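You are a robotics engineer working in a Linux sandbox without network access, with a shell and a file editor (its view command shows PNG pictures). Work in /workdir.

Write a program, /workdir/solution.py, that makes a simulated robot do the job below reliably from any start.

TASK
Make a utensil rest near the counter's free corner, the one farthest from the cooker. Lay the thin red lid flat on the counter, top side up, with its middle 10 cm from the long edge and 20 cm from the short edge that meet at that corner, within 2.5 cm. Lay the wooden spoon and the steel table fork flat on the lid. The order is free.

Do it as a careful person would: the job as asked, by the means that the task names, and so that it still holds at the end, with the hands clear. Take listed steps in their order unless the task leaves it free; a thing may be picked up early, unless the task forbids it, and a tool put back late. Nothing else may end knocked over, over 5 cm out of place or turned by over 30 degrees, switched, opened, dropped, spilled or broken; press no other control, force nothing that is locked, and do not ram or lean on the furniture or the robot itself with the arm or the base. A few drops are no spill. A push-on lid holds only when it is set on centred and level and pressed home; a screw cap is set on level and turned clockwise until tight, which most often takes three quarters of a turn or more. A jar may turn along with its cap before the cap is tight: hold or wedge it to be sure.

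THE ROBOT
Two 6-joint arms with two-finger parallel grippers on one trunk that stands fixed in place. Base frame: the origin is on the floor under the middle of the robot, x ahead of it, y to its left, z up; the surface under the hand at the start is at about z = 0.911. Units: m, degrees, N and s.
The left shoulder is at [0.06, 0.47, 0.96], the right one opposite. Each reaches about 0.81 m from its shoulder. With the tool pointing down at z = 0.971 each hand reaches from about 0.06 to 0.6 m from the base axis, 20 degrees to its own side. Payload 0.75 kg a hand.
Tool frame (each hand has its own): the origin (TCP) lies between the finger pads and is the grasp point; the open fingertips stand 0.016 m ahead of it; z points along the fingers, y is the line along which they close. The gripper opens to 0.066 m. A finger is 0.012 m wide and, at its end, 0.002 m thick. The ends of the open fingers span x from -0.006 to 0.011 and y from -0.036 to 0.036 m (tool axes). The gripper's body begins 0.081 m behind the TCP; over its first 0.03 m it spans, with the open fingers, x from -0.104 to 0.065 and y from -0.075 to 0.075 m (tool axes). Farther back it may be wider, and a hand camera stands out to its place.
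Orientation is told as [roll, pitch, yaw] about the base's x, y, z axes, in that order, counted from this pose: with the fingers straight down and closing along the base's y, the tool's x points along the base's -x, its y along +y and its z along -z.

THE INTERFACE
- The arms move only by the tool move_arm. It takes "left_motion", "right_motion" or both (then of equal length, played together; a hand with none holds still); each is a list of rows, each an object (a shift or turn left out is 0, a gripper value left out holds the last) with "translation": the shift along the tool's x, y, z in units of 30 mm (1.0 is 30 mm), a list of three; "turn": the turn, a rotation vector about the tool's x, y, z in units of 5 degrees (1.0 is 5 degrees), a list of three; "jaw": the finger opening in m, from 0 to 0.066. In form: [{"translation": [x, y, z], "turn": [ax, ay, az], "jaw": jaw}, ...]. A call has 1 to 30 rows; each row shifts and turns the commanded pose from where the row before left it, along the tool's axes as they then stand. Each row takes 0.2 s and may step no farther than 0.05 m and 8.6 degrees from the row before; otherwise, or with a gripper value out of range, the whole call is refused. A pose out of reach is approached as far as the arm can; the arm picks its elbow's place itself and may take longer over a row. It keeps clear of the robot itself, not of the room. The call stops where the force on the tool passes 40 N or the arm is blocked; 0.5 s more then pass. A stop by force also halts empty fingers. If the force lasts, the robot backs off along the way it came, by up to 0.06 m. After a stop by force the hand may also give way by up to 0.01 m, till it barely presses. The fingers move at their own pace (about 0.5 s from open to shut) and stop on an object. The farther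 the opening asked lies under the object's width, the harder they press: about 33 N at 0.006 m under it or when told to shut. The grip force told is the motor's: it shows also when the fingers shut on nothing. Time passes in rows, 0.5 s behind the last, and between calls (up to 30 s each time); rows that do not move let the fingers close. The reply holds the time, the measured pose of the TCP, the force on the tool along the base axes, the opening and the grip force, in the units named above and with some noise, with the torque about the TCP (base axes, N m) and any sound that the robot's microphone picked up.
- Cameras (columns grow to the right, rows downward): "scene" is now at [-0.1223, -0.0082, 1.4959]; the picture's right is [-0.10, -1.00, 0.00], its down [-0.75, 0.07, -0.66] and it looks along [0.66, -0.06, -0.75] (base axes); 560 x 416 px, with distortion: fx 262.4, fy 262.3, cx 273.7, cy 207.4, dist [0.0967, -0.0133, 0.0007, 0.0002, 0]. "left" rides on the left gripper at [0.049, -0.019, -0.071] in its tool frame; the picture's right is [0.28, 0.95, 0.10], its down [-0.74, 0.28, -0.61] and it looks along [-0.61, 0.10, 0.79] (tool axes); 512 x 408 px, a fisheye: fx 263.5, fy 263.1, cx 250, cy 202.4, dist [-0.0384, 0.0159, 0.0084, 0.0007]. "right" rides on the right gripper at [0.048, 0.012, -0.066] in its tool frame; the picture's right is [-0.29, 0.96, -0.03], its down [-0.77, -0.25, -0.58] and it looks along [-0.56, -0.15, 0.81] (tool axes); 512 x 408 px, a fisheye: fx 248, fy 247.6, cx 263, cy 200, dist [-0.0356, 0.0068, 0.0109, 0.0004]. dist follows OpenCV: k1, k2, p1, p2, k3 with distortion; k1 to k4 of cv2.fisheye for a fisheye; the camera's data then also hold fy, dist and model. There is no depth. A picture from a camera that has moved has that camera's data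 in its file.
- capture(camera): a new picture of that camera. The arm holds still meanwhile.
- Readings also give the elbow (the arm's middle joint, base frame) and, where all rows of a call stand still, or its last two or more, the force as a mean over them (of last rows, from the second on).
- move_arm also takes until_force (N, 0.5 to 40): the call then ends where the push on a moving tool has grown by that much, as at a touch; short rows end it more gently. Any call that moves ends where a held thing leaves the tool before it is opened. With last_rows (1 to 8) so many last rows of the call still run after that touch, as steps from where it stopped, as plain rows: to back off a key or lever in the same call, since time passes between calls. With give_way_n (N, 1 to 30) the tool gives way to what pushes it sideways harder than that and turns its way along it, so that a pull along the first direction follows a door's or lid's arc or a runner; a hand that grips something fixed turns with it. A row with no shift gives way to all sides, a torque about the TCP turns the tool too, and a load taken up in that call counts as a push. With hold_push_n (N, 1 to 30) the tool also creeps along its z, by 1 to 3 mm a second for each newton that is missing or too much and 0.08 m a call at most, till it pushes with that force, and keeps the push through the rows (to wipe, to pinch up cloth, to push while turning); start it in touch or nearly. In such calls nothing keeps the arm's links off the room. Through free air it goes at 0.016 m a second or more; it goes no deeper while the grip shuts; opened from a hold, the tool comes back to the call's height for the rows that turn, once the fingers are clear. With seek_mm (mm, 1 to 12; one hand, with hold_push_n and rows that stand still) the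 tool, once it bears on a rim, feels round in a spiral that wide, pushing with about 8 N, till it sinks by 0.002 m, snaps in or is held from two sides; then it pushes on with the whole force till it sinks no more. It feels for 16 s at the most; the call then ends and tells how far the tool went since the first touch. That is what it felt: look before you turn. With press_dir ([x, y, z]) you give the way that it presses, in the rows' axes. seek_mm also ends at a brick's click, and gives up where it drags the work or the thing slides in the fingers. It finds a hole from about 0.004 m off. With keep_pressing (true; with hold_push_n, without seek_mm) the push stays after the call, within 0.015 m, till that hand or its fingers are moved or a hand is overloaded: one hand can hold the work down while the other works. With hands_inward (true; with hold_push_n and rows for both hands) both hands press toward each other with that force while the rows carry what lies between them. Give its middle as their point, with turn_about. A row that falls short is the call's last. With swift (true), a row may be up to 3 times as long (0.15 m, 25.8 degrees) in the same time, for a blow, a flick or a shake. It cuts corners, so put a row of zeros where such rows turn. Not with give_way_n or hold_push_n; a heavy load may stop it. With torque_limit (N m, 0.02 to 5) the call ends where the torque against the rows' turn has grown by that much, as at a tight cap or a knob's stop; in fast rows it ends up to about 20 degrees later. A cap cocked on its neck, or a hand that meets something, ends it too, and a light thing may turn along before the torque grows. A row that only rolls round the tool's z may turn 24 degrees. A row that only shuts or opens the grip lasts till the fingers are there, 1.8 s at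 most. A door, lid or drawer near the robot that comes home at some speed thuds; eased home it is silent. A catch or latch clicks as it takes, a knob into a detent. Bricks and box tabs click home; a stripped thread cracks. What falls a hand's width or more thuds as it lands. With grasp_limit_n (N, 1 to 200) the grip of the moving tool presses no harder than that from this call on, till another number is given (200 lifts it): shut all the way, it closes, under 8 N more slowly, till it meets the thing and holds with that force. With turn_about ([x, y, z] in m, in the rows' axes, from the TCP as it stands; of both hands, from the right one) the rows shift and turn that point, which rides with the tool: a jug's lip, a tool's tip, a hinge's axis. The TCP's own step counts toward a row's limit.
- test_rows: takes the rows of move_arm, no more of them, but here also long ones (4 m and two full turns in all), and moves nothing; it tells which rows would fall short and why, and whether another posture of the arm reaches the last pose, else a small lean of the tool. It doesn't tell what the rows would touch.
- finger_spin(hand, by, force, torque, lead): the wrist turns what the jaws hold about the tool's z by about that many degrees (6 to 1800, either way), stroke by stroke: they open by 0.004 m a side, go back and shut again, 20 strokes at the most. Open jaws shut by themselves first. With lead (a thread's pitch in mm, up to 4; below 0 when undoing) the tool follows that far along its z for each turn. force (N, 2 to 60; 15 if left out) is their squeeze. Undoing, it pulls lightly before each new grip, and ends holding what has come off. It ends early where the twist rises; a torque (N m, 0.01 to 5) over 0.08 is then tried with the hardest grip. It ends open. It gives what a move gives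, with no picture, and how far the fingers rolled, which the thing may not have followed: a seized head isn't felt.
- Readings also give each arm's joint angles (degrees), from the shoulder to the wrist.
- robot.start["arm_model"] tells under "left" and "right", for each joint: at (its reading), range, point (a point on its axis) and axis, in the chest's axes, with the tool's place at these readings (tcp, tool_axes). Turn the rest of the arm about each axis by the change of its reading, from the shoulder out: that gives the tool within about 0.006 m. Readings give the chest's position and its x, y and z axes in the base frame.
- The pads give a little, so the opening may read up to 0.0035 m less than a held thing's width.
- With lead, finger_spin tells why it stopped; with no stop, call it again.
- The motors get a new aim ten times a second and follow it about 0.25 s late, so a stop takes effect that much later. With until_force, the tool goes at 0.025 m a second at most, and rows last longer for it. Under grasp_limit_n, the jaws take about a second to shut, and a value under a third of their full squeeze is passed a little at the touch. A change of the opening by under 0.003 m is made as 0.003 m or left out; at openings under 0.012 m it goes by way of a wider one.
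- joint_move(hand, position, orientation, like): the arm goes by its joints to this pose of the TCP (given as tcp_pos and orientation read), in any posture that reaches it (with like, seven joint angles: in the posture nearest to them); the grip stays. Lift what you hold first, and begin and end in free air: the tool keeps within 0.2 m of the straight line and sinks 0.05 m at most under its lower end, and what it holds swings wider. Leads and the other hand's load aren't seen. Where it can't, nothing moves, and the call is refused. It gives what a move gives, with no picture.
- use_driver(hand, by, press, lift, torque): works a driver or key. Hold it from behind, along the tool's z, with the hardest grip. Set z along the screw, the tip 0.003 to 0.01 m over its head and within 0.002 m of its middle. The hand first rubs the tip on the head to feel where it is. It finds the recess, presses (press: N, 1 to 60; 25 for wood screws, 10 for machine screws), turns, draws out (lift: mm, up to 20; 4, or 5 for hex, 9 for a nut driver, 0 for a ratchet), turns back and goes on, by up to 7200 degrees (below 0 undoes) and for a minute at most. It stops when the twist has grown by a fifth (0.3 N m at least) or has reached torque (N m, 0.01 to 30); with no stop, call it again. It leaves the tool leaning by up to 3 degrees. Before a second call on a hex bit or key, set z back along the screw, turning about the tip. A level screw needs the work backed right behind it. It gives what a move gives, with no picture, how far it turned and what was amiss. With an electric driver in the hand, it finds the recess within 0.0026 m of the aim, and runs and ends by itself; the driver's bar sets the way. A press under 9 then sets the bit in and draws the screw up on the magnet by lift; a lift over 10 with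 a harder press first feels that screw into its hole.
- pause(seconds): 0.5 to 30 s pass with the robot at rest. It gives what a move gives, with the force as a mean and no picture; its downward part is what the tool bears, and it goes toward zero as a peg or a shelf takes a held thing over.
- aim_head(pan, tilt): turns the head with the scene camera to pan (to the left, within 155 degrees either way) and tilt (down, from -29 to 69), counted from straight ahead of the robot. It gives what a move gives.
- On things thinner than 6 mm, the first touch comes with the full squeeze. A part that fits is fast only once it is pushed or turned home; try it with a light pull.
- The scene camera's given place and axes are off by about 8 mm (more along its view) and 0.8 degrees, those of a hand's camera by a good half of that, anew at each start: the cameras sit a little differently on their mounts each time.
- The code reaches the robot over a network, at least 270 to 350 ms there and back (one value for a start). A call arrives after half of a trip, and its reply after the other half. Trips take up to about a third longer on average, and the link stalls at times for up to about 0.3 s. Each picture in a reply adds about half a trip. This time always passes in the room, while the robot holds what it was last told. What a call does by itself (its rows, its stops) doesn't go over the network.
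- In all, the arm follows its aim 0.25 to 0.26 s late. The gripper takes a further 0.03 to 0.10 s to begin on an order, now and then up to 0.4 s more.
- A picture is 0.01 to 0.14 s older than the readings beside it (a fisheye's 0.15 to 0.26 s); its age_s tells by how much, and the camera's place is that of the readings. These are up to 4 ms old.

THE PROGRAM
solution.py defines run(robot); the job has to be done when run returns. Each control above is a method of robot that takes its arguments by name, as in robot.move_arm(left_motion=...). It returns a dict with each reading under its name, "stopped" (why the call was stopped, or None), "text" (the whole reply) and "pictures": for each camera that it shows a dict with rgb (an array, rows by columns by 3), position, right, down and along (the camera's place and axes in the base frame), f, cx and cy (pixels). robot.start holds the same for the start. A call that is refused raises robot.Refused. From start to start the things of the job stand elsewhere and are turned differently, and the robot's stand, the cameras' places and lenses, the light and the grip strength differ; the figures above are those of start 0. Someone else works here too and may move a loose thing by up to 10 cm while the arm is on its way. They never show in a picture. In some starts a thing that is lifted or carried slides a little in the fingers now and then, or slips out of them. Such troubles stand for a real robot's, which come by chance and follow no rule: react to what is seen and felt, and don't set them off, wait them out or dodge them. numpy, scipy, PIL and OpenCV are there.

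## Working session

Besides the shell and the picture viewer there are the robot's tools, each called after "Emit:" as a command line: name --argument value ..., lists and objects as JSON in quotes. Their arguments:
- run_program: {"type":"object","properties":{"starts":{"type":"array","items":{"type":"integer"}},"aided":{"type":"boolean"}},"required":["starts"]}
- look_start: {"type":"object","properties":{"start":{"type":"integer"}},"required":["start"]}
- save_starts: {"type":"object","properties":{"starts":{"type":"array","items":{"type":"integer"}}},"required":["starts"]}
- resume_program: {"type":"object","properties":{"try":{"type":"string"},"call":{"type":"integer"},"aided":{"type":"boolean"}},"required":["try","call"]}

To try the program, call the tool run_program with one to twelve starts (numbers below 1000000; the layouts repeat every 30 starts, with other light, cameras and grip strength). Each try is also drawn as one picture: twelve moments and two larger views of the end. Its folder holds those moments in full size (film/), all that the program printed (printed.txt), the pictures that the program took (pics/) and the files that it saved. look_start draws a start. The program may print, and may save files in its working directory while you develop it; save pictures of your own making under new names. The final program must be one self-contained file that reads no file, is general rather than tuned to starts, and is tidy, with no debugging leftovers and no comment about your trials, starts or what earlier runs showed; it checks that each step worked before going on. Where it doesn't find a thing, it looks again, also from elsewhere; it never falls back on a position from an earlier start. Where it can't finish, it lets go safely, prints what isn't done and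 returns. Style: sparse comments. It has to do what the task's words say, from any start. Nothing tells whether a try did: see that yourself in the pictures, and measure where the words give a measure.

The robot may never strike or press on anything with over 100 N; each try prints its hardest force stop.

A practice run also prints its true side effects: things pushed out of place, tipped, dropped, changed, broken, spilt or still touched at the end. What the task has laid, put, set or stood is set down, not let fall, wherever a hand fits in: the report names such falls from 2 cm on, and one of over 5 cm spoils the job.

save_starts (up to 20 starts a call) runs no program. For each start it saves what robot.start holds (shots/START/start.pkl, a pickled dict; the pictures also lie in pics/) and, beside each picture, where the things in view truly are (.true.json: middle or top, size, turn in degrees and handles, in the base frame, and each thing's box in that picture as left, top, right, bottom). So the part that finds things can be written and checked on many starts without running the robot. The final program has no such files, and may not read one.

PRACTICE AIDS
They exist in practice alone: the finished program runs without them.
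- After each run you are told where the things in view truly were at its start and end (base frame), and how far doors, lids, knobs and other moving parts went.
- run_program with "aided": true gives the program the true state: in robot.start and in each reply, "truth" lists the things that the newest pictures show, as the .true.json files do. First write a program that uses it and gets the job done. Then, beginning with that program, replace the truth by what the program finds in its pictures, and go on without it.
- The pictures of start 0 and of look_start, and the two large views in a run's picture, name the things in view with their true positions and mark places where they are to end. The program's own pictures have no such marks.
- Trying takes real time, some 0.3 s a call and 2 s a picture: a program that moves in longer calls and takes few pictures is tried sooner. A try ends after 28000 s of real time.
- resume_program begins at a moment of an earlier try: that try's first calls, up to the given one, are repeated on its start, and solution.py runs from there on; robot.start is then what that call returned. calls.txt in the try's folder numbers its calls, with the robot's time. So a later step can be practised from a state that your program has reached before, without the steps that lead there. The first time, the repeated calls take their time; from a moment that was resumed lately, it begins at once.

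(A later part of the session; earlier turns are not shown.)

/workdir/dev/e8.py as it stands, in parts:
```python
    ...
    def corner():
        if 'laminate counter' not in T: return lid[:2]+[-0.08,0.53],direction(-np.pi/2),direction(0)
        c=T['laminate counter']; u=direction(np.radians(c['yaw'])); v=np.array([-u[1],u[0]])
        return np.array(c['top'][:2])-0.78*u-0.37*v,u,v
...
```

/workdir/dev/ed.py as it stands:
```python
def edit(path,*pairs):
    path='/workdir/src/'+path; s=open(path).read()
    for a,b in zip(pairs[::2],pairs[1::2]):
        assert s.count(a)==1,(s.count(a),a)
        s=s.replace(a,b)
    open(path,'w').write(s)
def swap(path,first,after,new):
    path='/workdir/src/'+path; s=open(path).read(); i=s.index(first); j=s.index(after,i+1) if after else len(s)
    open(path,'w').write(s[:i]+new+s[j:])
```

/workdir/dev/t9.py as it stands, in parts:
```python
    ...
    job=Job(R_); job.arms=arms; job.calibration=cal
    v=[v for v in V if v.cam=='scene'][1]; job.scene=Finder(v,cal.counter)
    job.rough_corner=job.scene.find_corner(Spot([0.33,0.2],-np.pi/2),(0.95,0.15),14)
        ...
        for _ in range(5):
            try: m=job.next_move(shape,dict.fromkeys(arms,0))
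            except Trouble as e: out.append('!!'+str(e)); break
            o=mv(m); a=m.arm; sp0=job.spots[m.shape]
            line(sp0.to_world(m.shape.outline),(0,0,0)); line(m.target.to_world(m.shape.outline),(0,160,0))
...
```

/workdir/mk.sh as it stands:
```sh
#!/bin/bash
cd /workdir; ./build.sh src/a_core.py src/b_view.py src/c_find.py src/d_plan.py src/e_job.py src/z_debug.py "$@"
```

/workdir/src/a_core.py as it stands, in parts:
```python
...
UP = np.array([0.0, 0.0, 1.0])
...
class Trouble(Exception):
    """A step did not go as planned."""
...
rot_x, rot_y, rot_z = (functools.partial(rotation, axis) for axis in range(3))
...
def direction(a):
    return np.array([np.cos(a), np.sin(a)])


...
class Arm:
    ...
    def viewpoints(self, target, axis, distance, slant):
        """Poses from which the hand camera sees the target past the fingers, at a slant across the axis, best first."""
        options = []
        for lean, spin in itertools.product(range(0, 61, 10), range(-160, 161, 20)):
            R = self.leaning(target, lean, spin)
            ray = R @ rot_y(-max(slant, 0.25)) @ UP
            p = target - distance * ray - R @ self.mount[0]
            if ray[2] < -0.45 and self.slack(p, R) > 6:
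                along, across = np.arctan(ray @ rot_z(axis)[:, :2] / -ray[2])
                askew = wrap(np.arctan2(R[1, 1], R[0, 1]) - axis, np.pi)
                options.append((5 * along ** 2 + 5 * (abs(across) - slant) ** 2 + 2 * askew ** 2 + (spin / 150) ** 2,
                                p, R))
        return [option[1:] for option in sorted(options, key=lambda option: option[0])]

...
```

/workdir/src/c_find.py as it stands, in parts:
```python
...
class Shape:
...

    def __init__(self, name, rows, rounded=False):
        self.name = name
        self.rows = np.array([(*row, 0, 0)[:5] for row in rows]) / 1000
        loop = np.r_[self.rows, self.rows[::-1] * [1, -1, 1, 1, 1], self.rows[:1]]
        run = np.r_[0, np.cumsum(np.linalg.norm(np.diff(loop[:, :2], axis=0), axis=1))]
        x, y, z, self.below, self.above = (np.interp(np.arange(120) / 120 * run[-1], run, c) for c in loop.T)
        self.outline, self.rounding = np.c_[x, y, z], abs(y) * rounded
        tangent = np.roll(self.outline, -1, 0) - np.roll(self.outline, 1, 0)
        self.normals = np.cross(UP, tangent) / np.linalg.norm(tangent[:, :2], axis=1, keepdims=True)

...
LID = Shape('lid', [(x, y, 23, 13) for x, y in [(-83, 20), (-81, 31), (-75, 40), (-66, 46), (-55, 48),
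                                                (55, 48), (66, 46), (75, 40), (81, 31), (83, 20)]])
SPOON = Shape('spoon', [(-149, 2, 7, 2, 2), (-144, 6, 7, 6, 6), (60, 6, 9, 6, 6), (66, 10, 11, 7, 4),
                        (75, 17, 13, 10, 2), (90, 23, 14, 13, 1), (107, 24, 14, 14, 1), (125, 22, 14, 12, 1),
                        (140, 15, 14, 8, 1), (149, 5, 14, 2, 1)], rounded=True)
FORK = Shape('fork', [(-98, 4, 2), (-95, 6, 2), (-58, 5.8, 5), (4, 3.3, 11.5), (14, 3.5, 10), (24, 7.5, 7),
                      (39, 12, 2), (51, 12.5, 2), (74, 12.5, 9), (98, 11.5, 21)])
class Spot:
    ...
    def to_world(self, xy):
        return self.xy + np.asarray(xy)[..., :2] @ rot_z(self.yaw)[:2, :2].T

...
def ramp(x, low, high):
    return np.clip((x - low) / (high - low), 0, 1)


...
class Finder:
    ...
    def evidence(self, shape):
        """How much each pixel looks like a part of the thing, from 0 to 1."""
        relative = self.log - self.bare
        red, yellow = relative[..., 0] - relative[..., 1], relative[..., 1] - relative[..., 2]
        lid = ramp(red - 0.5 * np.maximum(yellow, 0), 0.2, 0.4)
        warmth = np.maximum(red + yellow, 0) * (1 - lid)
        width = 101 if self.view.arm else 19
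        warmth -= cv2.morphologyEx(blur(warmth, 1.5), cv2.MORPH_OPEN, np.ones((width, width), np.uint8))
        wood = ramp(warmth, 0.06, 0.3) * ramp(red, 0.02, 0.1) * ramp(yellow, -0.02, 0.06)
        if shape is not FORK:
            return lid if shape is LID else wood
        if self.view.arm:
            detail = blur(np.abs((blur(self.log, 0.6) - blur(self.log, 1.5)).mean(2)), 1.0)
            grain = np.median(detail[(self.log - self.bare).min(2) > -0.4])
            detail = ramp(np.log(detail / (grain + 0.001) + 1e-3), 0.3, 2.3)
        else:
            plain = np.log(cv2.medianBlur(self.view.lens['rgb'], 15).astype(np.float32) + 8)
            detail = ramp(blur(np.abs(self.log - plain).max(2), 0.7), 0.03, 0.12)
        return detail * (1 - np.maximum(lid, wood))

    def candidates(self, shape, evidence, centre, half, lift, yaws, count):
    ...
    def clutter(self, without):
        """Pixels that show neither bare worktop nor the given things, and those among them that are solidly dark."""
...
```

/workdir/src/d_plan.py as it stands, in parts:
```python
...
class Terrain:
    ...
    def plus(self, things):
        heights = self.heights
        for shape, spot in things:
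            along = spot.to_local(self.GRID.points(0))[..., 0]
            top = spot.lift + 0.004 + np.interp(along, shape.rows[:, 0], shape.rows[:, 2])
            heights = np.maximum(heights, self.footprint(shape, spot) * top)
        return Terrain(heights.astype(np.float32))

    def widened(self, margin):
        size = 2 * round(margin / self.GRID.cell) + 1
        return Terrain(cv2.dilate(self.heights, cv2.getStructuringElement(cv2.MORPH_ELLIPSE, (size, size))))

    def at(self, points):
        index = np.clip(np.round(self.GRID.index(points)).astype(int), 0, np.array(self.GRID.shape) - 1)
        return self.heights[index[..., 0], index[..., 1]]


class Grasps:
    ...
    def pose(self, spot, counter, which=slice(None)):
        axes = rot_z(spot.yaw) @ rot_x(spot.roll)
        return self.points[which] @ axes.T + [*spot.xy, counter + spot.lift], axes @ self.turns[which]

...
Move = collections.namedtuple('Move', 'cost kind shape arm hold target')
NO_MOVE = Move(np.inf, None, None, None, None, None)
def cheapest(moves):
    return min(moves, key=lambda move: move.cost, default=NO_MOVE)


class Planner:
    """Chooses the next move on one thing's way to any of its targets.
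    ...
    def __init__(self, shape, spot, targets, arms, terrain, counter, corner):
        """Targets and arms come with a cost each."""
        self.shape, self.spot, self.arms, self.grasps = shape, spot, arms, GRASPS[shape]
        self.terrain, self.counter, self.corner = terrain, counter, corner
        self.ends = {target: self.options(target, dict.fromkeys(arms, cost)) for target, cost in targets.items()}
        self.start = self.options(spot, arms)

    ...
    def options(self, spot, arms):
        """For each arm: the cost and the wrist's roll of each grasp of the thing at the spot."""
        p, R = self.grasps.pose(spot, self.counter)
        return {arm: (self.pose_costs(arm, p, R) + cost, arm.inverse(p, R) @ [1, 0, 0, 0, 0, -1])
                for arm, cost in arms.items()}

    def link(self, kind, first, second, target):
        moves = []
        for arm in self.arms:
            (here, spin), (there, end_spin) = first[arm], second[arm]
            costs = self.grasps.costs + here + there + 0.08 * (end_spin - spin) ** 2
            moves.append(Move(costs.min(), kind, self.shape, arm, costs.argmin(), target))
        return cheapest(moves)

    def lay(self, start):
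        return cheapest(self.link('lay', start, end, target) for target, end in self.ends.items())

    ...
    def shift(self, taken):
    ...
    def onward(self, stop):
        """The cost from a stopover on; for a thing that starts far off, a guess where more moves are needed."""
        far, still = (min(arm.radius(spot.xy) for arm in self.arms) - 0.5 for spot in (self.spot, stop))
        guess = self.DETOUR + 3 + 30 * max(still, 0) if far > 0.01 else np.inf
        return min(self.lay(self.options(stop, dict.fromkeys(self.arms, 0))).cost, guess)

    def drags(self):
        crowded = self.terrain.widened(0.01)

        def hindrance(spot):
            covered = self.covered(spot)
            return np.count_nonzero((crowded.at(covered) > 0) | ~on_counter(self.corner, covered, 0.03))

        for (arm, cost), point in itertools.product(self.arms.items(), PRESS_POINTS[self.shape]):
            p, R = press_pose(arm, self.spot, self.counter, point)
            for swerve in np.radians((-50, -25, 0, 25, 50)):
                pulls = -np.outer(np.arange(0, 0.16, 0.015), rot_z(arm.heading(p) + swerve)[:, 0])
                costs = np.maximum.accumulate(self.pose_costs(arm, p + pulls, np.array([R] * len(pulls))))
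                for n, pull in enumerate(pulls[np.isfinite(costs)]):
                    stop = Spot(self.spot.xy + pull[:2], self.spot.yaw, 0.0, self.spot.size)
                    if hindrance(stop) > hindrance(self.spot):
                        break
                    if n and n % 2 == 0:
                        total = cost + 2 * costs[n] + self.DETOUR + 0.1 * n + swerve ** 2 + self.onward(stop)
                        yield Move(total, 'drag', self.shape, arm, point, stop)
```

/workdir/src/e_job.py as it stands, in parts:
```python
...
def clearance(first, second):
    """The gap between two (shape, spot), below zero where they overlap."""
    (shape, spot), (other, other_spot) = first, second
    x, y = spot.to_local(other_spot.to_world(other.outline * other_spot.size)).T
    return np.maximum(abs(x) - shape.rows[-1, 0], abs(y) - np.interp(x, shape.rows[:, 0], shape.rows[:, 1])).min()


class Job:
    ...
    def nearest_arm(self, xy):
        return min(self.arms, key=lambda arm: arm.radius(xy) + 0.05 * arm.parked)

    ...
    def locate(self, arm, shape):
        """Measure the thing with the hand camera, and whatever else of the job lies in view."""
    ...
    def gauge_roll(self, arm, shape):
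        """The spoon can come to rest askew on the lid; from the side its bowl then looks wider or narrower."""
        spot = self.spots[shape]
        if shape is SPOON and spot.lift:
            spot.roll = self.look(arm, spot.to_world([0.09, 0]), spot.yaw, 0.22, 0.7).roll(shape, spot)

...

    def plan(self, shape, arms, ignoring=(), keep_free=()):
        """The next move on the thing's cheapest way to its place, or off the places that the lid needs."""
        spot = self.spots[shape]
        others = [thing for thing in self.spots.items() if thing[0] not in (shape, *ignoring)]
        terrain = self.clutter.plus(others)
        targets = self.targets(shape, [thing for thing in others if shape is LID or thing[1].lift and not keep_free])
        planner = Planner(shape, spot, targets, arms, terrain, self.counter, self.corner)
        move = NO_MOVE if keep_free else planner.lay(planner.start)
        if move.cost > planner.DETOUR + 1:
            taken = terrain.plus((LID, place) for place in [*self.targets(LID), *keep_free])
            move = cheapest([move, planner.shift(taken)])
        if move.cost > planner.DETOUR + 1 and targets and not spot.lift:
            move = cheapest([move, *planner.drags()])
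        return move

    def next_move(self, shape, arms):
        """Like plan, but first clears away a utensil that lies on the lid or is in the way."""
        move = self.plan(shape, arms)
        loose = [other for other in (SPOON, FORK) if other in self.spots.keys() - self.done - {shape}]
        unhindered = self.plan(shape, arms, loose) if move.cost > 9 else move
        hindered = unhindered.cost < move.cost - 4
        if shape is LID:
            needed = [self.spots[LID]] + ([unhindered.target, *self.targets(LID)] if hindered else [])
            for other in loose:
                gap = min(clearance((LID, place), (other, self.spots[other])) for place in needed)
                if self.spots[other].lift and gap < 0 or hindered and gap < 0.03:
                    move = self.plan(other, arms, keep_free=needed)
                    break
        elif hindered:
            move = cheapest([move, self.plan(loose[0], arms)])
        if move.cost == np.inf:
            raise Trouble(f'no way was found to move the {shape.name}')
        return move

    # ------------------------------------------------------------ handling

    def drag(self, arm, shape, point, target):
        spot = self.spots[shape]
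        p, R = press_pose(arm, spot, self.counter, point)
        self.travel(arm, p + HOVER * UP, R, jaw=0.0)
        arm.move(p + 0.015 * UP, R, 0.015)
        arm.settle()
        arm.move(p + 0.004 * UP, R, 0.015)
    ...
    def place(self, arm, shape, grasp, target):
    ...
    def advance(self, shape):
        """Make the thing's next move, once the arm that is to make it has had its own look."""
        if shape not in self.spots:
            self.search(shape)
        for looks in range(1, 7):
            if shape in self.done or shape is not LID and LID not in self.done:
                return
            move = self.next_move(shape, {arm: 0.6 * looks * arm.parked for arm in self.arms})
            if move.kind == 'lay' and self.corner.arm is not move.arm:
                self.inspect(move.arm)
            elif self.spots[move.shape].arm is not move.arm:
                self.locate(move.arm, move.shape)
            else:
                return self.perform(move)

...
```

```bash
cd /workdir && python3 - <<'E'
exec(open('/workdir/dev/ed.py').read())
edit('c_find.py','''        return detail * (1 - np.maximum(lid, wood))
''','''        return detail * (1 - np.maximum(lid, wood))
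''','''            detail = ramp(np.log(detail / (grain + 0.001) + 1e-3), 0.3, 2.3)
''','''            detail = ramp(np.log(detail / (grain + 0.001) + 1e-3), 0.3, 2.3)
            # Thin tines take on the colour of what lies under them.
            lid, wood = 0.55 * lid, cv2.morphologyEx(wood, cv2.MORPH_OPEN, np.ones((5, 5), np.uint8))
''','''rows, rounded=False):
        self.name = name
''','''rows, rounded=False, cant=0.0):
        self.name, self.cant = name, np.radians(cant)
''','rot_x(spot.roll)','rot_x(shape.cant + spot.roll)',
'''(75, 17, 13, 10, 2), (90, 23, 14, 13, 1), (107, 24, 14, 14, 1), (125, 22, 14, 12, 1),
                        (140, 15, 14, 8, 1), (149, 5, 14, 2, 1)], rounded=True)''','''(75, 17, 12, 9, 2), (90, 23, 12, 11, 1), (107, 24, 12, 12, 1), (125, 22, 12, 11, 1),
                        (140, 15, 12, 7, 1), (149, 5, 12, 2, 1)], rounded=True, cant=8)''')
edit('a_core.py','''        options = []
        for lean, spin in itertools.product(range(0, 61''','''        options, sight = [], np.array([-np.tan(max(slant, 0.25)), -16 * slant * self.mount[0][1], 1])
        for lean, spin in itertools.product(range(0, 61''','ray = R @ rot_y(-max(slant, 0.25)) @ UP','ray = R @ sight / np.linalg.norm(sight)')
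edit('d_plan.py','''        self.ends = {target''','''        self.crossed = terrain.widened(0.04)
        self.ends = {target''','''    def link(self, kind, first, second, target):
        moves = []
        for arm in self.arms:
            (here, spin), (there, end_spin) = first[arm], second[arm]
            costs = self.grasps.costs + here + there + 0.08 * (end_spin - spin) ** 2
            moves.append(Move(costs.min(), kind, self.shape, arm, costs.argmin(), target))
        return cheapest(moves)
''','''    def way_cost(self, arm, start, end):
        """The risk in carrying the thing over others, on which it would land if it slipped."""
        heading, radius = np.linspace(*((arm.heading(xy), arm.radius(xy)) for xy in (start, end)), 20).T
        heights = self.crossed.at(arm.shoulder[:2] + (radius * direction(heading)).T)
        return np.linalg.norm(end - start) * np.mean(12 * (heights > 0) * (self.shape is LID) + 12 * (heights > 0.06))

    def link(self, kind, first, second, target):
        moves = []
        for arm in self.arms:
            (here, spin, start), (there, end_spin, end) = first[arm], second[arm]
            costs = self.grasps.costs + here + there + 0.08 * (end_spin - spin) ** 2
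            if costs.min() < np.inf:
                cost = costs.min() + self.way_cost(arm, start, end)
                moves.append(Move(cost, kind, self.shape, arm, costs.argmin(), target))
        return cheapest(moves)
''','''[1, 0, 0, 0, 0, -1])''','''[1, 0, 0, 0, 0, -1], spot.xy)''',
'''the cost and the wrist's roll of each grasp of the thing at the spot."""''','''the cost and the wrist's roll of each grasp of the thing at the spot, and its place."""''',
'''The cost from a stopover on; for a thing that starts far off, a guess where more moves are needed.''','''The cost from a stopover on; a guess where that takes more than one move.''',
'''30 * max(still, 0) if far > 0.01 else np.inf''','''30 * max(still, 0) + 15 * (far < 0.01)''',
'np.radians((-50, -25, 0, 25, 50))','np.radians(range(-100, 101, 25))')
swap('e_job.py','    def plan(self','    # ------------------------------------------------------------ handling','''    def plan(self, shape, arms, ignoring=(), keep_free=()):
        """The next move on the thing's cheapest way to its place, or off the places that the lid needs."""
        spot = self.spots[shape]
        others = [thing for thing in self.spots.items() if thing[0] not in (shape, *ignoring)]
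        beneath = [thing for thing in others if shape is LID and clearance((LID, spot), thing) < -0.012]
        terrain = self.clutter.plus(thing for thing in others if thing not in beneath)
        targets = self.targets(shape, [thing for thing in others if shape is LID or thing[1].lift and not keep_free])
        planner = Planner(shape, spot, targets, arms, terrain, self.counter, self.corner)
        if beneath:
            # A lid that rocks on a utensil gives no hold.
            off = [move for move in planner.drags() if all(clearance((LID, move.target), b) > 0.005 for b in beneath)]
            if off:
                return cheapest(off)
        move = NO_MOVE if keep_free else planner.lay(planner.start)
        if move.cost > planner.DETOUR + 1:
            taken = terrain.plus((LID, place) for place in [*self.targets(LID), *keep_free])
            move = cheapest([move, planner.shift(taken)])
        if move.cost > planner.DETOUR + 1 and targets and not spot.lift:
            move = cheapest([move, *planner.drags()])
        return move

    def next_move(self, shape, arms):
        """Like plan, but first clears away a utensil that lies on the lid or is in the way."""
        move = self.plan(shape, arms)
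        loose = [other for other in (SPOON, FORK) if other in self.spots.keys() - self.done - {shape}]
        gaps = [clearance((shape, self.spots[shape]), (other, self.spots[other])) for other in loose]
        for other, gap in zip(loose, gaps):
            if shape is LID and gap < -0.012:
                return self.plan(other, arms, keep_free=[self.spots[LID]]) if self.spots[other].lift else move
        for ignored in ([[other] for other in loose] + [loose] if move.cost > 7 else []):
            unhindered = self.plan(shape, arms, ignored)
            if unhindered.cost < move.cost - 4:
                first = self.plan(ignored[0], arms, keep_free=[unhindered.target] if shape is LID else [])
                if first.cost < move.cost + 2:
                    return first
        return move

''')
edit('e_job.py','''            if move.kind == 'lay' and self.corner.arm''','''            if move is NO_MOVE:
                if self.spots[shape].arm:
                    self.spots[shape].arm = None
                    raise Trouble(f'no way was found to move the {shape.name}')
                self.locate(self.nearest_arm(self.spots[shape].xy), shape)
            elif move.kind == 'lay' and self.corner.arm''','spot.to_world([0.09, 0]), spot.yaw, 0.22, 0.7','spot.to_world([0.1, 0]), spot.yaw, 0.22, 0.7')
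edit('d_plan.py','return min(moves, key=lambda move: move.cost, default=NO_MOVE)','return min([NO_MOVE, *moves], key=lambda move: move.cost)')
s=open('/workdir/dev/t9.py').read()
s=s.replace("""            try: m=job.next_move(shape,dict.fromkeys(arms,0))
            except Trouble as e: out.append('!!'+str(e)); break
""","""            m=job.next_move(shape,dict.fromkeys(arms,0))
            if m is NO_MOVE: out.append('!!'+shape.name); break
""").replace("[1]; job.scene","[-1]; job.scene")
open('/workdir/dev/t9.py','w').write(s)
E
python3 dev/t9.py
```

```text
61 1 shift lid:r 6.0 [0 0°] h2 | lay lid:l 3.4 [-25 36°] h3 | drag fork:l 3.4 [47] 12cm | lay fork:l 0.1 [-19 6°] h4 | lay spoon:l 2.0 [43 24°] h5!4/18 0s
62 2 lay lid:r 0.2 [2 12°] h3 | lay fork:r 0.6 [2 18°] h4 | drag spoon:r 4.4 [107] 12cm | lay spoon:r 1.1 [-2 12°] h5!7/25 0s
63 3 lay lid:r 1.1 [0 0°] h8!17/22 | drag fork:r 3.2 [-82] 6cm | lay fork:r 0.3 [-31 6°] h7!4/16 | lay spoon:r 0.9 [20 0°] h5!12/24 0s
64 4 lay lid:r 2.2 [25 42°] h2 | drag fork:l 3.7 [47] 12cm | lay fork:l 0.2 [-19 6°] h4 | shift spoon:r 7.8 [45 42°] h3 | lay spoon:l 2.0 [44 30°] h6!10/18 1s
66 6 lay lid:l 3.3 [-78 42°] h2 | lay fork:l 3.5 [-55 42°] h4 | lay spoon:l 2.4 [45 42°] h5!2/10 0s
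67 7 shift lid:r 5.7 [0 0°] h2 | lay lid:l 3.1 [-24 30°] h3 | drag fork:l 2.9 [-82] 6cm | lay fork:l 0.0 [-20 0°] h4 | lay spoon:l 2.0 [44 30°] h5!7/17 1s
68 8 lay lid:r 0.9 [23 24°] h2 | lay fork:l 2.4 [-45 42°] h5 | drag spoon:r 5.5 [-120] 12cm | lay spoon:r 2.2 [-4 30°] h5!9/22 0s
69 9 shift lid:r 3.2 [1 6°] h2 | lay lid:l 0.4 [-2 18°] h2 | drag fork:l 6.4 [-82] 15cm | lay fork:l 1.7 [-35 36°] h5!3/17 | drag spoon:l 4.7 [-120] 12cm | lay spoon:l 1.2 [-3 24°] h5 1s
70 10 lay lid:r 0.2 [2 12°] h3 | lay fork:r 2.4 [-5 42°] h4 | lay spoon:r 2.2 [44 30°] h6!3/15 0s
71 11 lay lid:r 1.7 [2 18°] h3 | lay fork:l 1.4 [4 30°] h4 | lay spoon:r 2.2 [45 36°] h7!8/21 0s
72 12 lay lid:l 1.9 [-23 24°] h3 | lay fork:l 0.4 [-18 18°] h4 | lay spoon:l 3.4 [-25 42°] h5!6/16 0s
73 13 lay lid:l 0.6 [-22 18°] h2 | lay fork:l 0.1 [-9 6°] h4 | lay spoon:l 0.7 [-2 18°] h5 0s
74 14 lay lid:l 0.7 [0 0°] h3 | lay fork:l 0.6 [-22 18°] h5 | lay spoon:l 1.1 [41 6°] h5 0s
75 15 drag spoon:l 6.4 [-120] 9cm | shift lid:r 6.2 [0 0°] h2 | lay lid:l 3.5 [-25 36°] h4 | lay fork:l 1.3 [-6 30°] h5!2/13 | lay spoon:l 4.0 [-25 42°] h7!12/17 2s
76 16 lay lid:r 3.3 [25 42°] h3 | lay fork:l 0.7 [-42 18°] h5 | lay spoon:r 3.5 [-25 42°] h5 0s
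77 17 lay lid:l 0.2 [-2 12°] h3 | drag fork:l 3.7 [-82] 12cm | lay fork:l 0.2 [-22 12°] h4 | lay spoon:l 1.3 [43 24°] h8!8/22 0s
79 19 lay lid:r 0.1 [0 0°] h3 | lay fork:r 0.4 [-32 12°] h5 | lay spoon:r 0.6 [20 0°] h5!5/19 0s
80 20 lay lid:l 3.5 [-25 36°] h3 | drag fork:l 3.5 [-82] 12cm | lay fork:l 0.2 [-21 6°] h5 | lay spoon:l 2.4 [45 36°] h5!1/16 0s
81 21 lay lid:r 0.2 [2 12°] h2 | lay fork:l 1.3 [-44 30°] h5 | drag spoon:l 15.9 [107] 15cm | drag spoon:r 3.9 [-120] 12cm | lay spoon:r 0.5 [-2 12°] h5 0s
84 24 lay lid:l 0.9 [0 0°] h3 | lay fork:l 1.1 [-43 24°] h5!2/17 | lay spoon:l 0.3 [20 0°] h7!11/16 0s
85 25 lay lid:l 0.0 [0 0°] h2 | lay fork:l 2.5 [-45 42°] h5 | drag spoon:l 3.8 [107] 6cm | lay spoon:l 0.9 [19 6°] h8!17/24 0s
87 27 lay lid:l 1.3 [-2 12°] h3 | drag fork:l 4.0 [-82] 12cm | lay fork:l 0.2 [-20 0°] h4 | lay spoon:l 0.8 [-2 12°] h6!3/16 0s
88 28 drag fork:l 7.0 [47] 9cm | shift lid:r 6.2 [0 0°] h3 | lay lid:l 3.5 [-25 42°] h4 | lay fork:l 2.0 [-5 36°] h5!1/12 | lay spoon:l 4.3 [-45 42°] h6!2/13 2s
```

```bash
cd /workdir && ./mk.sh && wc -l src/*.py solution.py && cat src/a_core.py src/b_view.py
```

```text
1500 solution.py
   284 src/a_core.py
   209 src/b_view.py
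   261 src/c_find.py
   213 src/d_plan.py
   436 src/e_job.py
    97 src/z_debug.py
  1500 solution.py
  3000 total
"""Lay the red lid near the counter's free corner, then the wooden spoon and the fork on it."""
import collections
import functools
import itertools

import cv2
import numpy as np
from scipy import ndimage as ndi
from scipy.spatial.transform import Rotation

UP = np.array([0.0, 0.0, 1.0])
DOWNWARD = np.diag([-1.0, 1.0, -1.0])
TIP = 0.016
WIDE = 0.066
COUNTER_GUESS = 0.911


class Trouble(Exception):
    """A step did not go as planned."""


# ---------------------------------------------------------------- geometry

def turn(vector):
    return Rotation.from_rotvec(vector).as_matrix()


def rotation_vector(R):
    return Rotation.from_matrix(R).as_rotvec()


def rotation(axis, angle):
    i, j = (axis + 1) % 3, (axis + 2) % 3
    R = np.zeros(np.shape(angle) + (3, 3))
    R[..., axis, axis] = 1
    R[..., i, i] = R[..., j, j] = np.cos(angle)
    R[..., j, i], R[..., i, j] = np.sin(angle), -np.sin(angle)
    return R


rot_x, rot_y, rot_z = (functools.partial(rotation, axis) for axis in range(3))


def wrap(a, period=2 * np.pi):
    return (a + period / 2) % period - period / 2


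def direction(a):
    return np.array([np.cos(a), np.sin(a)])


def camera_axes(picture):
    u, _, vt = np.linalg.svd(np.array([picture['right'], picture['down'], picture['along']], float).T)
    return u @ vt


# ---------------------------------------------------------------- arms

class Arm:
    """One arm. Poses are true ones: the joint readings plus their calibrated offsets."""

    def __init__(self, robot, side):
        self.robot, self.side = robot, side
        self.sign = 1 if side == 'left' else -1
        self.reply = robot.start
        model = robot.start['arm_model'][side]
        points = np.array(model['point'])
        self.shoulder = points[1] + robot.start['chest position']
        self.upper = np.linalg.norm(points[3] - points[1])
        self.fore = np.linalg.norm(points[5] - points[3])
        self.hand = np.linalg.norm(np.array(model['tcp']) - points[5])
        self.offsets = np.zeros(6)
        self.mount_error = np.zeros(6)
        p, R = self.read_pose()
        picture = robot.start['pictures'][side]
        self.mount = R.T @ (np.array(picture['position']) - p), R.T @ camera_axes(picture)
        self.aim = self.wanted = self.read_joints()
        self.lead = self.trim = np.zeros(6)
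        self.least_bend = 33
        self.anchored = self.parked = self.strained = False
        self.finger_masks = []

    def forward(self, q):
        heading, a1, a2 = rot_z(q[0]), q[1], q[1] + q[2]
        reach = self.upper * np.sin(a1) + self.fore * np.sin(a2)
        rise = self.upper * np.cos(a1) + self.fore * np.cos(a2)
        R = heading @ rot_y(a2) @ rot_z(q[3]) @ rot_y(q[4]) @ rot_z(q[5])
        return self.shoulder + heading @ [reach, 0.0, rise] + self.hand * R[:, 2], R

    def inverse(self, p, R):
        x, y, z = np.moveaxis(p - self.hand * R[..., 2] - self.shoulder, -1, 0)
        span = np.clip(np.sqrt(x * x + y * y + z * z), 0.1, self.upper + self.fore - 1e-6)
        line = np.arctan2(np.hypot(x, y), z)
        a1 = line - np.arccos((self.upper ** 2 + span ** 2 - self.fore ** 2) / (2 * self.upper * span))
        a2 = line + np.arccos((self.fore ** 2 + span ** 2 - self.upper ** 2) / (2 * self.fore * span))
        heading = np.arctan2(y, x)
        M = rot_y(-a2) @ rot_z(-heading) @ R
        return np.stack([heading, a1, a2 - a1, np.arctan2(M[..., 1, 2], M[..., 0, 2]),
                         np.arccos(np.clip(M[..., 2, 2], -1, 1)), np.arctan2(M[..., 2, 1], -M[..., 2, 0])], -1)

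    def slack(self, p, R):
        """Degrees by which a pose keeps clear of the nearest joint limit."""
        q = np.degrees(self.inverse(p, R) - self.offsets).T
        return np.min([80 - q[1], q[2] - self.least_bend, 130 - q[2], 100 - abs(q[3]),
                       124 - q[4], q[4] - 15, 172 - abs(q[5])], axis=0)

    def read_pose(self):
        angles = self.reply[self.side + '_orientation']
        R = Rotation.from_euler('xyz', angles, degrees=True).as_matrix() @ DOWNWARD
        return np.array(self.reply[self.side + '_tcp_pos']), R

    def read_joints(self):
        return self.inverse(*self.read_pose())

    def pose(self):
        return self.forward(self.read_joints() + self.offsets)

    def wanted_pose(self):
        return self.forward(self.wanted + self.offsets)

    def gap(self):
        return self.reply[self.side + '_finger_gap']

    def holding(self):
        return 0.002 < self.gap() < 0.02 and self.reply[self.side + '_gripper_force'] > 5

    def to_polar(self, p, R):
        """Heading, radius and height about the shoulder, then the tool's lean (two) and spin."""
        heading = self.heading(p)
        local = rot_z(-heading) @ R
        axis = np.cross(-UP, local[:, 2])
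        size = np.linalg.norm(axis)
        lean = axis / max(size, 1e-9) * np.arctan2(size, -local[2, 2])
        rest = turn(-lean) @ local @ DOWNWARD
        return np.array([heading, self.radius(p), p[2], lean[0], lean[1], np.arctan2(rest[1, 0], rest[0, 0])])

    def from_polar(self, c):
        p = np.append(self.shoulder[:2] + c[1] * direction(c[0]), c[2])
        return p, rot_z(c[0]) @ turn([c[3], c[4], 0.0]) @ rot_z(c[5]) @ DOWNWARD

    def heading(self, point):
        return np.arctan2(point[1] - self.shoulder[1], point[0] - self.shoulder[0])

    def radius(self, point):
        return np.linalg.norm(point[..., :2] - self.shoulder[:2], axis=-1)

    def leaning(self, point, lean, spin=0):
        """The tool's axes at a point when it points outward by so many degrees."""
        return self.from_polar([self.heading(point), 0, 0, 0, -np.radians(lean), np.radians(spin)])[1]

    def accept(self, reply):
        self.reply = reply
        if reply['stopped'] or 'out of reach' in reply['text']:
            self.aim = self.wanted = self.read_joints()
            self.anchored, self.strained = False, 'force' in (reply['stopped'] or '')
            raise Trouble(f"the {self.side} arm stopped: {reply['stopped'] or 'out of reach'}")

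    def send(self, rows, **options):
        for first in range(0, len(rows), 30):
            self.accept(self.robot.move_arm(**{self.side + '_motion': rows[first:first + 30]}, **options))

    def anchor(self):
        """Rows count from the commanded pose, so set that outright whenever it is in doubt."""
        if self.strained:
            self.fold()
        if not self.anchored:
            self.trim = np.zeros(6)
            p, R = self.forward(self.command())
            angles = Rotation.from_matrix(R @ DOWNWARD).as_euler('xyz', degrees=True)
            try:
                reply = self.robot.joint_move(hand=self.side, position=p.tolist(), orientation=angles.tolist(),
                                              like=self.reply[self.side + '_joint angles'])
            except self.robot.Refused:
                self.follow([self.command()])
            else:
                self.aim, self.anchored = self.command(), True
                self.accept(reply)

    def fold(self):
        """Stretched out, the friction of shoulder and elbow together reads as a hard push: move them by turns."""
        self.strained = False
        if np.degrees(self.wanted[2]) < 45:
            self.least_bend = max(self.least_bend, np.degrees(self.wanted[2]) + 2)
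        while np.degrees(self.wanted[2]) < 45:
            for step, lead in (([0, -2, 0, 0, 2, 0], -1.0), ([0, 0, 3.8, 0, -3.8, 0], 1.0)):
                self.wanted, self.lead, self.anchored = self.wanted + np.radians(step), np.full(6, lead), False
                self.anchor()

    def follow(self, joints, jaw=None, rest=0):
        """Command a list of joint vectors, one or more rows each."""
        rows, (p, R) = [], self.forward(self.aim)
        for q in joints:
            p1, R1 = self.forward(q)
            spin = rotation_vector(R.T @ R1)
            parts = int(max(np.linalg.norm(p1 - p) / 0.048, np.degrees(np.linalg.norm(spin)) / 8.3)) + 1
            for k in range(parts):
                shift = (R @ turn(spin * k / parts)).T @ (p1 - p) / parts
                rows.append({'translation': (shift / 0.03).tolist(), 'turn': (np.degrees(spin) / parts / 5).tolist()})
            p, R = p1, R1
        if jaw is not None:
            rows[0]['jaw'] = jaw
        self.aim, self.parked = joints[-1], False
        self.send(rows + [{}] * rest)

    def path(self, start, end, step=0.04):
        """Poses from start to end, round the shoulder, eased in and out."""
        a, b = self.to_polar(*start), self.to_polar(*end)
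        d = b - a
        length = np.linalg.norm([d[0] * max(a[1], b[1]), d[1], d[2]])
        angle = np.degrees(np.linalg.norm([d[0] + d[5], d[3], d[4]]))
        count = int(max(length / step, angle / 8)) + 3
        speed = np.minimum(np.minimum(np.arange(count), np.arange(count)[::-1]) + 1, 3)
        return [self.from_polar(a + d * t) for t in np.cumsum(speed) / speed.sum()]

    def command(self):
        """The aim that brings the joints to where they are wanted, against friction and sag."""
        load = np.sin(self.wanted[1])
        sag = np.radians([0, 0.83 + 1.07 * load, 0.38, 0, 0, 0])
        friction = np.radians([0.12, 0.75 + 0.6 * load, 0.38, 0, 0.2, 0.15])
        return self.wanted - sag + self.lead * friction + self.trim

    def want(self, p, R):
        """The aim for a pose, which is drawn in where it would stretch the arm too far."""
        x, y, z = p - self.hand * R[:, 2] - self.shoulder
        span = abs(self.upper + self.fore * np.exp(1j * (np.radians(self.least_bend) + self.offsets[2])))
        p = p - np.array([x, y, 0]) * max(1 - np.sqrt((span ** 2 - z ** 2) / (x * x + y * y)), 0)
        step = self.inverse(p, R) - self.offsets - self.wanted
        self.wanted = self.wanted + step
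        self.lead = np.clip(self.lead + step / np.radians(0.12), -1, 1)
        return self.command()

    def trace(self, poses, jaw=None, rest=0):
        self.follow([self.want(*pose) for pose in poses], jaw, rest)

    def move(self, p, R, step=0.04, jaw=None, rest=0):
        self.anchor()
        self.trace(self.path(self.wanted_pose(), (p, R), step), jaw, rest)

    def settle(self, within=(0.002, 0.002, 0.005), tries=3):
        """Make up for the joints' lag until the tool is where it is wanted."""
        for _ in range(tries):
            if np.linalg.norm((self.pose()[0] - self.wanted_pose()[0]) / within) < 1:
                break
            self.trim = self.trim + self.wanted - self.read_joints()
            self.follow([(self.aim + self.command()) / 2, self.command()])

    def grip(self, *openings):
        self.send([row for jaw in openings for row in ({'jaw': min(jaw, WIDE)}, {}, {}, {})])

    def press(self, rows, force=4, shift=(0.0, 0.0), **grip):
        """Bear lightly on what is under the tool for some rows, and shift or grip meanwhile."""
        p, R = self.forward(self.aim)
        row = dict(grip, translation=(R[:2].T @ shift / rows / 0.03).tolist())
        self.send([row] * rows, hold_push_n=force, press_dir=(R.T @ -UP).tolist())
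        p = np.append(p[:2] + shift, self.read_pose()[0][2] - 0.008)
        self.aim, self.wanted, self.anchored = self.inverse(p, R), self.read_joints(), False

    def lift(self, height):
        p, R = self.wanted_pose()
        self.want(p + height * UP, R)
        self.anchored = False
        self.anchor()

    def viewpoints(self, target, axis, distance, slant):
        """Poses from which the hand camera sees the target past the fingers, at a slant across the axis, best first."""
        options, sight = [], np.array([-np.tan(max(slant, 0.25)), -16 * slant * self.mount[0][1], 1])
        for lean, spin in itertools.product(range(0, 61, 10), range(-160, 161, 20)):
            R = self.leaning(target, lean, spin)
            ray = R @ sight / np.linalg.norm(sight)
            p = target - distance * ray - R @ self.mount[0]
            if ray[2] < -0.45 and self.slack(p, R) > 6:
                along, across = np.arctan(ray @ rot_z(axis)[:, :2] / -ray[2])
                askew = wrap(np.arctan2(R[1, 1], R[0, 1]) - axis, np.pi)
                options.append((5 * along ** 2 + 5 * (abs(across) - slant) ** 2 + 2 * askew ** 2 + (spin / 150) ** 2,
                                p, R))
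        return [option[1:] for option in sorted(options, key=lambda option: option[0])]

    def park(self):
        if not self.parked:
            self.anchor()
            heading, radius, z, _, _, spin = self.to_polar(*self.wanted_pose())
            self.move(*self.from_polar([heading, min(radius, 0.4), max(z, 1.12), 0, 0, spin]), jaw=WIDE)
            self.move(*self.from_polar([1.6 * self.sign, 0.38, 1.14, 0, 0, 0]))
            self.parked = True


# ---------------------------------------------------------------- pictures

class Grid:
    """A level raster; rows run along the base's x, columns along its y."""

    def __init__(self, low, high, cell):
        self.cell = cell
        self.low = np.round(np.asarray(low[:2]) / cell) * cell
        self.shape = tuple(np.round((np.asarray(high[:2]) - self.low) / cell).astype(int))

    @classmethod
    def around(cls, centre, half, cell):
        return cls(np.asarray(centre[:2]) - half, np.asarray(centre[:2]) + half, cell)

    def xy(self, index):
        return self.low + np.asarray(index) * self.cell

    def index(self, xy):
        return (np.asarray(xy)[..., :2] - self.low) / self.cell

    def points(self, z):
        xy = self.xy(np.moveaxis(np.indices(self.shape), 0, -1))
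        return np.dstack([xy, np.full(self.shape, z)])


class View:
    """A picture with its lens and its camera's pose."""

    def __init__(self, picture, arm=None):
        self.lens, self.arm = picture, arm
        self.rgb = picture['rgb'].astype(np.float32)
        self.given = np.array(picture['position'], float), camera_axes(picture)
        if arm:
            R = self.given[1] @ arm.mount[1].T
            self.joints = arm.inverse(self.given[0] - R @ arm.mount[0], R)

    def pose(self):
        arm = self.arm
        if not arm:
            return self.given
        p, R = arm.forward(self.joints + arm.offsets)
        return p + R @ (arm.mount[0] + arm.mount_error[:3]), R @ turn(arm.mount_error[3:]) @ arm.mount[1]

    def project(self, points, widest=1.15):
        position, R = self.pose()
        x, y, z = np.moveaxis(((points - position) @ R).astype(np.float32), -1, 0)
        k = self.lens['dist']
        r = np.hypot(x, y) + 1e-9
        angle = np.arctan2(r, z)
        if self.lens['model'] == 'fisheye':
            t = angle ** 2
            scale = angle * (1 + t * (k[0] + t * (k[1] + t * (k[2] + t * k[3])))) / r
            u, v = x * scale, y * scale
        else:
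            x, y = x / np.maximum(z, 1e-3), y / np.maximum(z, 1e-3)
            t = np.minimum(x * x + y * y, 4)
            scale = 1 + t * (k[0] + t * (k[1] + t * k[4]))
            u = x * scale + 2 * k[2] * x * y + k[3] * (t + 2 * x * x)
            v = y * scale + 2 * k[3] * x * y + k[2] * (t + 2 * y * y)
        u = np.where(angle < widest, u * self.lens['f'] + self.lens['cx'], -99)
        return u.astype(np.float32), (v * self.lens['fy'] + self.lens['cy']).astype(np.float32)

    def flatten(self, image, grid, z):
        """The image as it lies on the level plane at height z."""
        return cv2.remap(image, *self.project(grid.points(z)), cv2.INTER_LINEAR)


def blur(image, sigma):
    return cv2.GaussianBlur(image, (0, 0), sigma)


def masked_blur(image, mask, sigma):
    mask = mask.astype(np.float32)
    if image.ndim == 3:
        return blur(image * mask[..., None], sigma) / (blur(mask, sigma)[..., None] + 1e-6)
    return blur(image * mask, sigma) / (blur(mask, sigma) + 1e-6)


# ---------------------------------------------------------------- calibration

class Calibration:
    """Finds the joint offsets, the hand cameras' seats and the counter's height.

    They are the values with which the laminate's pattern lines up between hand pictures
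    and with which fingertips that touch the counter lie in its plane.
    """
    CELL, PATCH = 0.0015, 16
    SPREAD = np.r_[np.radians([1.0, 1.5, 2.0, 3.0, 2.5, 2.0]), [0.005] * 3, np.radians([0.4] * 3)]

    def __init__(self, arms):
        self.arms = arms
        self.counter = COUNTER_GUESS
        self.views, self.pairs, self.touches = [], [], []

    def texture(self, view, grid):
        flat = view.flatten(view.rgb, grid, self.counter)
        grey = flat.mean(2)
        tint = flat / (grey[..., None] + 1)
        near = np.linalg.norm(grid.points(0)[..., :2] - view.pose()[0][:2], axis=2) < 0.36
        bright = near & (grey > 0.45 * np.percentile(grey, 95)) & (grey > 40)
        if bright.sum() < 500:
            return np.zeros(grid.shape, np.float32), np.zeros(grid.shape, bool)
        bare = near & (np.abs(tint - np.median(tint[bright], axis=0)).max(2) < 0.06)
        bare = ndi.binary_erosion(bare & (grey > 0.6 * np.median(grey[bright])), iterations=4)
        log = np.log(grey + 1)
        detail = masked_blur(log, bare, 1.2) - masked_blur(log, bare, 5)
        return np.clip(detail * bare, -0.025, 0.025), bare

    def match(self, first, second, grid, textures, search):
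        """Rays of the two views, in their cameras' axes, that show the same spots."""
        (a, seen_a), (b, seen_b) = textures
        r, size = self.PATCH, 2 * self.PATCH + 1
        shared = cv2.blur((seen_a & seen_b).astype(np.float32), (size, size)) > 0.9
        found = []
        for i, j in itertools.product(*(range(r + search, n - r - search, 16) for n in grid.shape)):
            patch = a[i - r:i + r + 1, j - r:j + r + 1]
            if not shared[i, j] or (np.abs(patch) > 0.024).mean() > 0.03 or patch.std() < 5e-4:
                continue
            area = b[i - r - search:i + r + search + 1, j - r - search:j + r + search + 1]
            score = cv2.matchTemplate(area, patch, cv2.TM_CCOEFF_NORMED)
            k, m = np.unravel_index(score.argmax(), score.shape)
            if score[k, m] > 0.5 and 0 < min(k, m) and max(k, m) < 2 * search:
                found.append([(i, j), (i + k - search + peak_offset(score[k - 1:k + 2, m]),
                                       j + m - search + peak_offset(score[k, m - 1:m + 2]))])
        if len(found) < 6:
            return None
        spots = grid.xy(np.array(found))
        rays = []
        for n, view in enumerate((first, second)):
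            position, R = view.pose()
            rays.append((np.c_[spots[:, n], np.full(len(spots), self.counter)] - position) @ R)
        return first, second, rays

    def values(self):
        return np.concatenate([np.r_[arm.offsets, arm.mount_error] for arm in self.arms] + [[self.counter]])

    def assign(self, x):
        for n, arm in enumerate(self.arms):
            arm.offsets, arm.mount_error = x[12 * n:12 * n + 6], x[12 * n + 6:12 * n + 12]
        self.counter = x[-1]

    def misfits(self, x):
        """Gaps in mm between matched spots, and between touching fingertips and the counter."""
        self.assign(x)
        poses = {view: view.pose() for view in self.views}
        gaps = [np.zeros((0, 2))]
        for first, second, rays in self.pairs:
            spots, heights = [], []
            for view, ray in zip((first, second), rays):
                position, R = poses[view]
                d = ray @ R.T
                heights.append(position[2] - self.counter)
                spots.append(position[:2] - d[:, :2] * heights[-1] / d[:, 2:])
            gaps.append((spots[0] - spots[1]) * 0.22 / np.mean(heights))
        for arm, joints, gap in self.touches:
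            gaps.append([[lowest_tip(*arm.forward(joints + arm.offsets), gap) - self.counter, 0.0]])
        return 1000 * np.concatenate(gaps)

    def solve(self, tolerances):
        x = self.values()
        centre = np.append(np.zeros(len(x) - 1), COUNTER_GUESS)
        spread = np.append(np.tile(self.SPREAD, len(self.arms)), 0.008)
        share = np.concatenate([np.full(len(rays[0]), min(0.3, 12 / len(rays[0]))) for _, _, rays in self.pairs]
                               + [np.ones(len(self.touches))])
        for tolerance in tolerances:
            gaps = self.misfits(x)
            slopes = np.stack([(self.misfits(x + 1e-5 * e) - gaps).ravel() / 1e-5 for e in np.eye(len(x))], 1)
            weight = np.repeat(share / (1 + (gaps ** 2).sum(1) / tolerance ** 2), 2)
            x = x - np.linalg.solve(slopes.T @ (slopes * weight[:, None]) + np.diag(spread ** -2),
                                    slopes.T @ (weight * gaps.ravel()) + (x - centre) / spread ** 2)
        self.assign(x)

    def add_view(self, view):
        def apart(other):
            return np.linalg.norm(other.pose()[0] - view.pose()[0])

        own = sorted((v for v in self.views if v.arm is view.arm), key=apart)
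        others = sorted((v for v in self.views if v.arm is not view.arm), key=apart)
        partners = [v for v in own[:3] + others[:2] if apart(v) < 0.45]
        self.views.append(view)
        grid = Grid.around(view.pose()[0], 0.38, self.CELL)
        earlier = self.pairs
        rounds = [(34, (20, 12, 7, 4, 2)), (12, (4, 2, 1.5))] if len(own) < 3 else []
        for search, tolerances in (rounds + [(7, (3, 1.5))] if partners else []):
            mine = self.texture(view, grid)
            pairs = [self.match(view, v, grid, (mine, self.texture(v, grid)), search) for v in partners]
            self.pairs = earlier + [pair for pair in pairs if pair]
            self.solve(tolerances)

    def support(self, arm):
        """How many pairs of this arm's views line up well."""
        good = np.linalg.norm(self.misfits(self.values()), axis=1) < 2
        ends = np.cumsum([len(rays[0]) for _, _, rays in self.pairs]).astype(int)
        return sum(first.arm is arm and second.arm is arm and part.sum() >= 8 and part.mean() > 0.5
                   for (first, second, _), part in zip(self.pairs, np.split(good, ends)))

    def add_touch(self, arm):
        self.touches.append((arm, arm.read_joints(), arm.gap()))
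        self.solve((6, 4))


def peak_offset(three):
    return (three[0] - three[2]) / (2 * (three[0] - 2 * three[1] + three[2]) - 1e-9)


def lowest_tip(p, R, gap):
    return p[2] + TIP * R[2, 2] - abs(R[2, 1]) * (gap / 2 + 0.002) + min(-0.006 * R[2, 0], 0.006 * R[2, 0])
```

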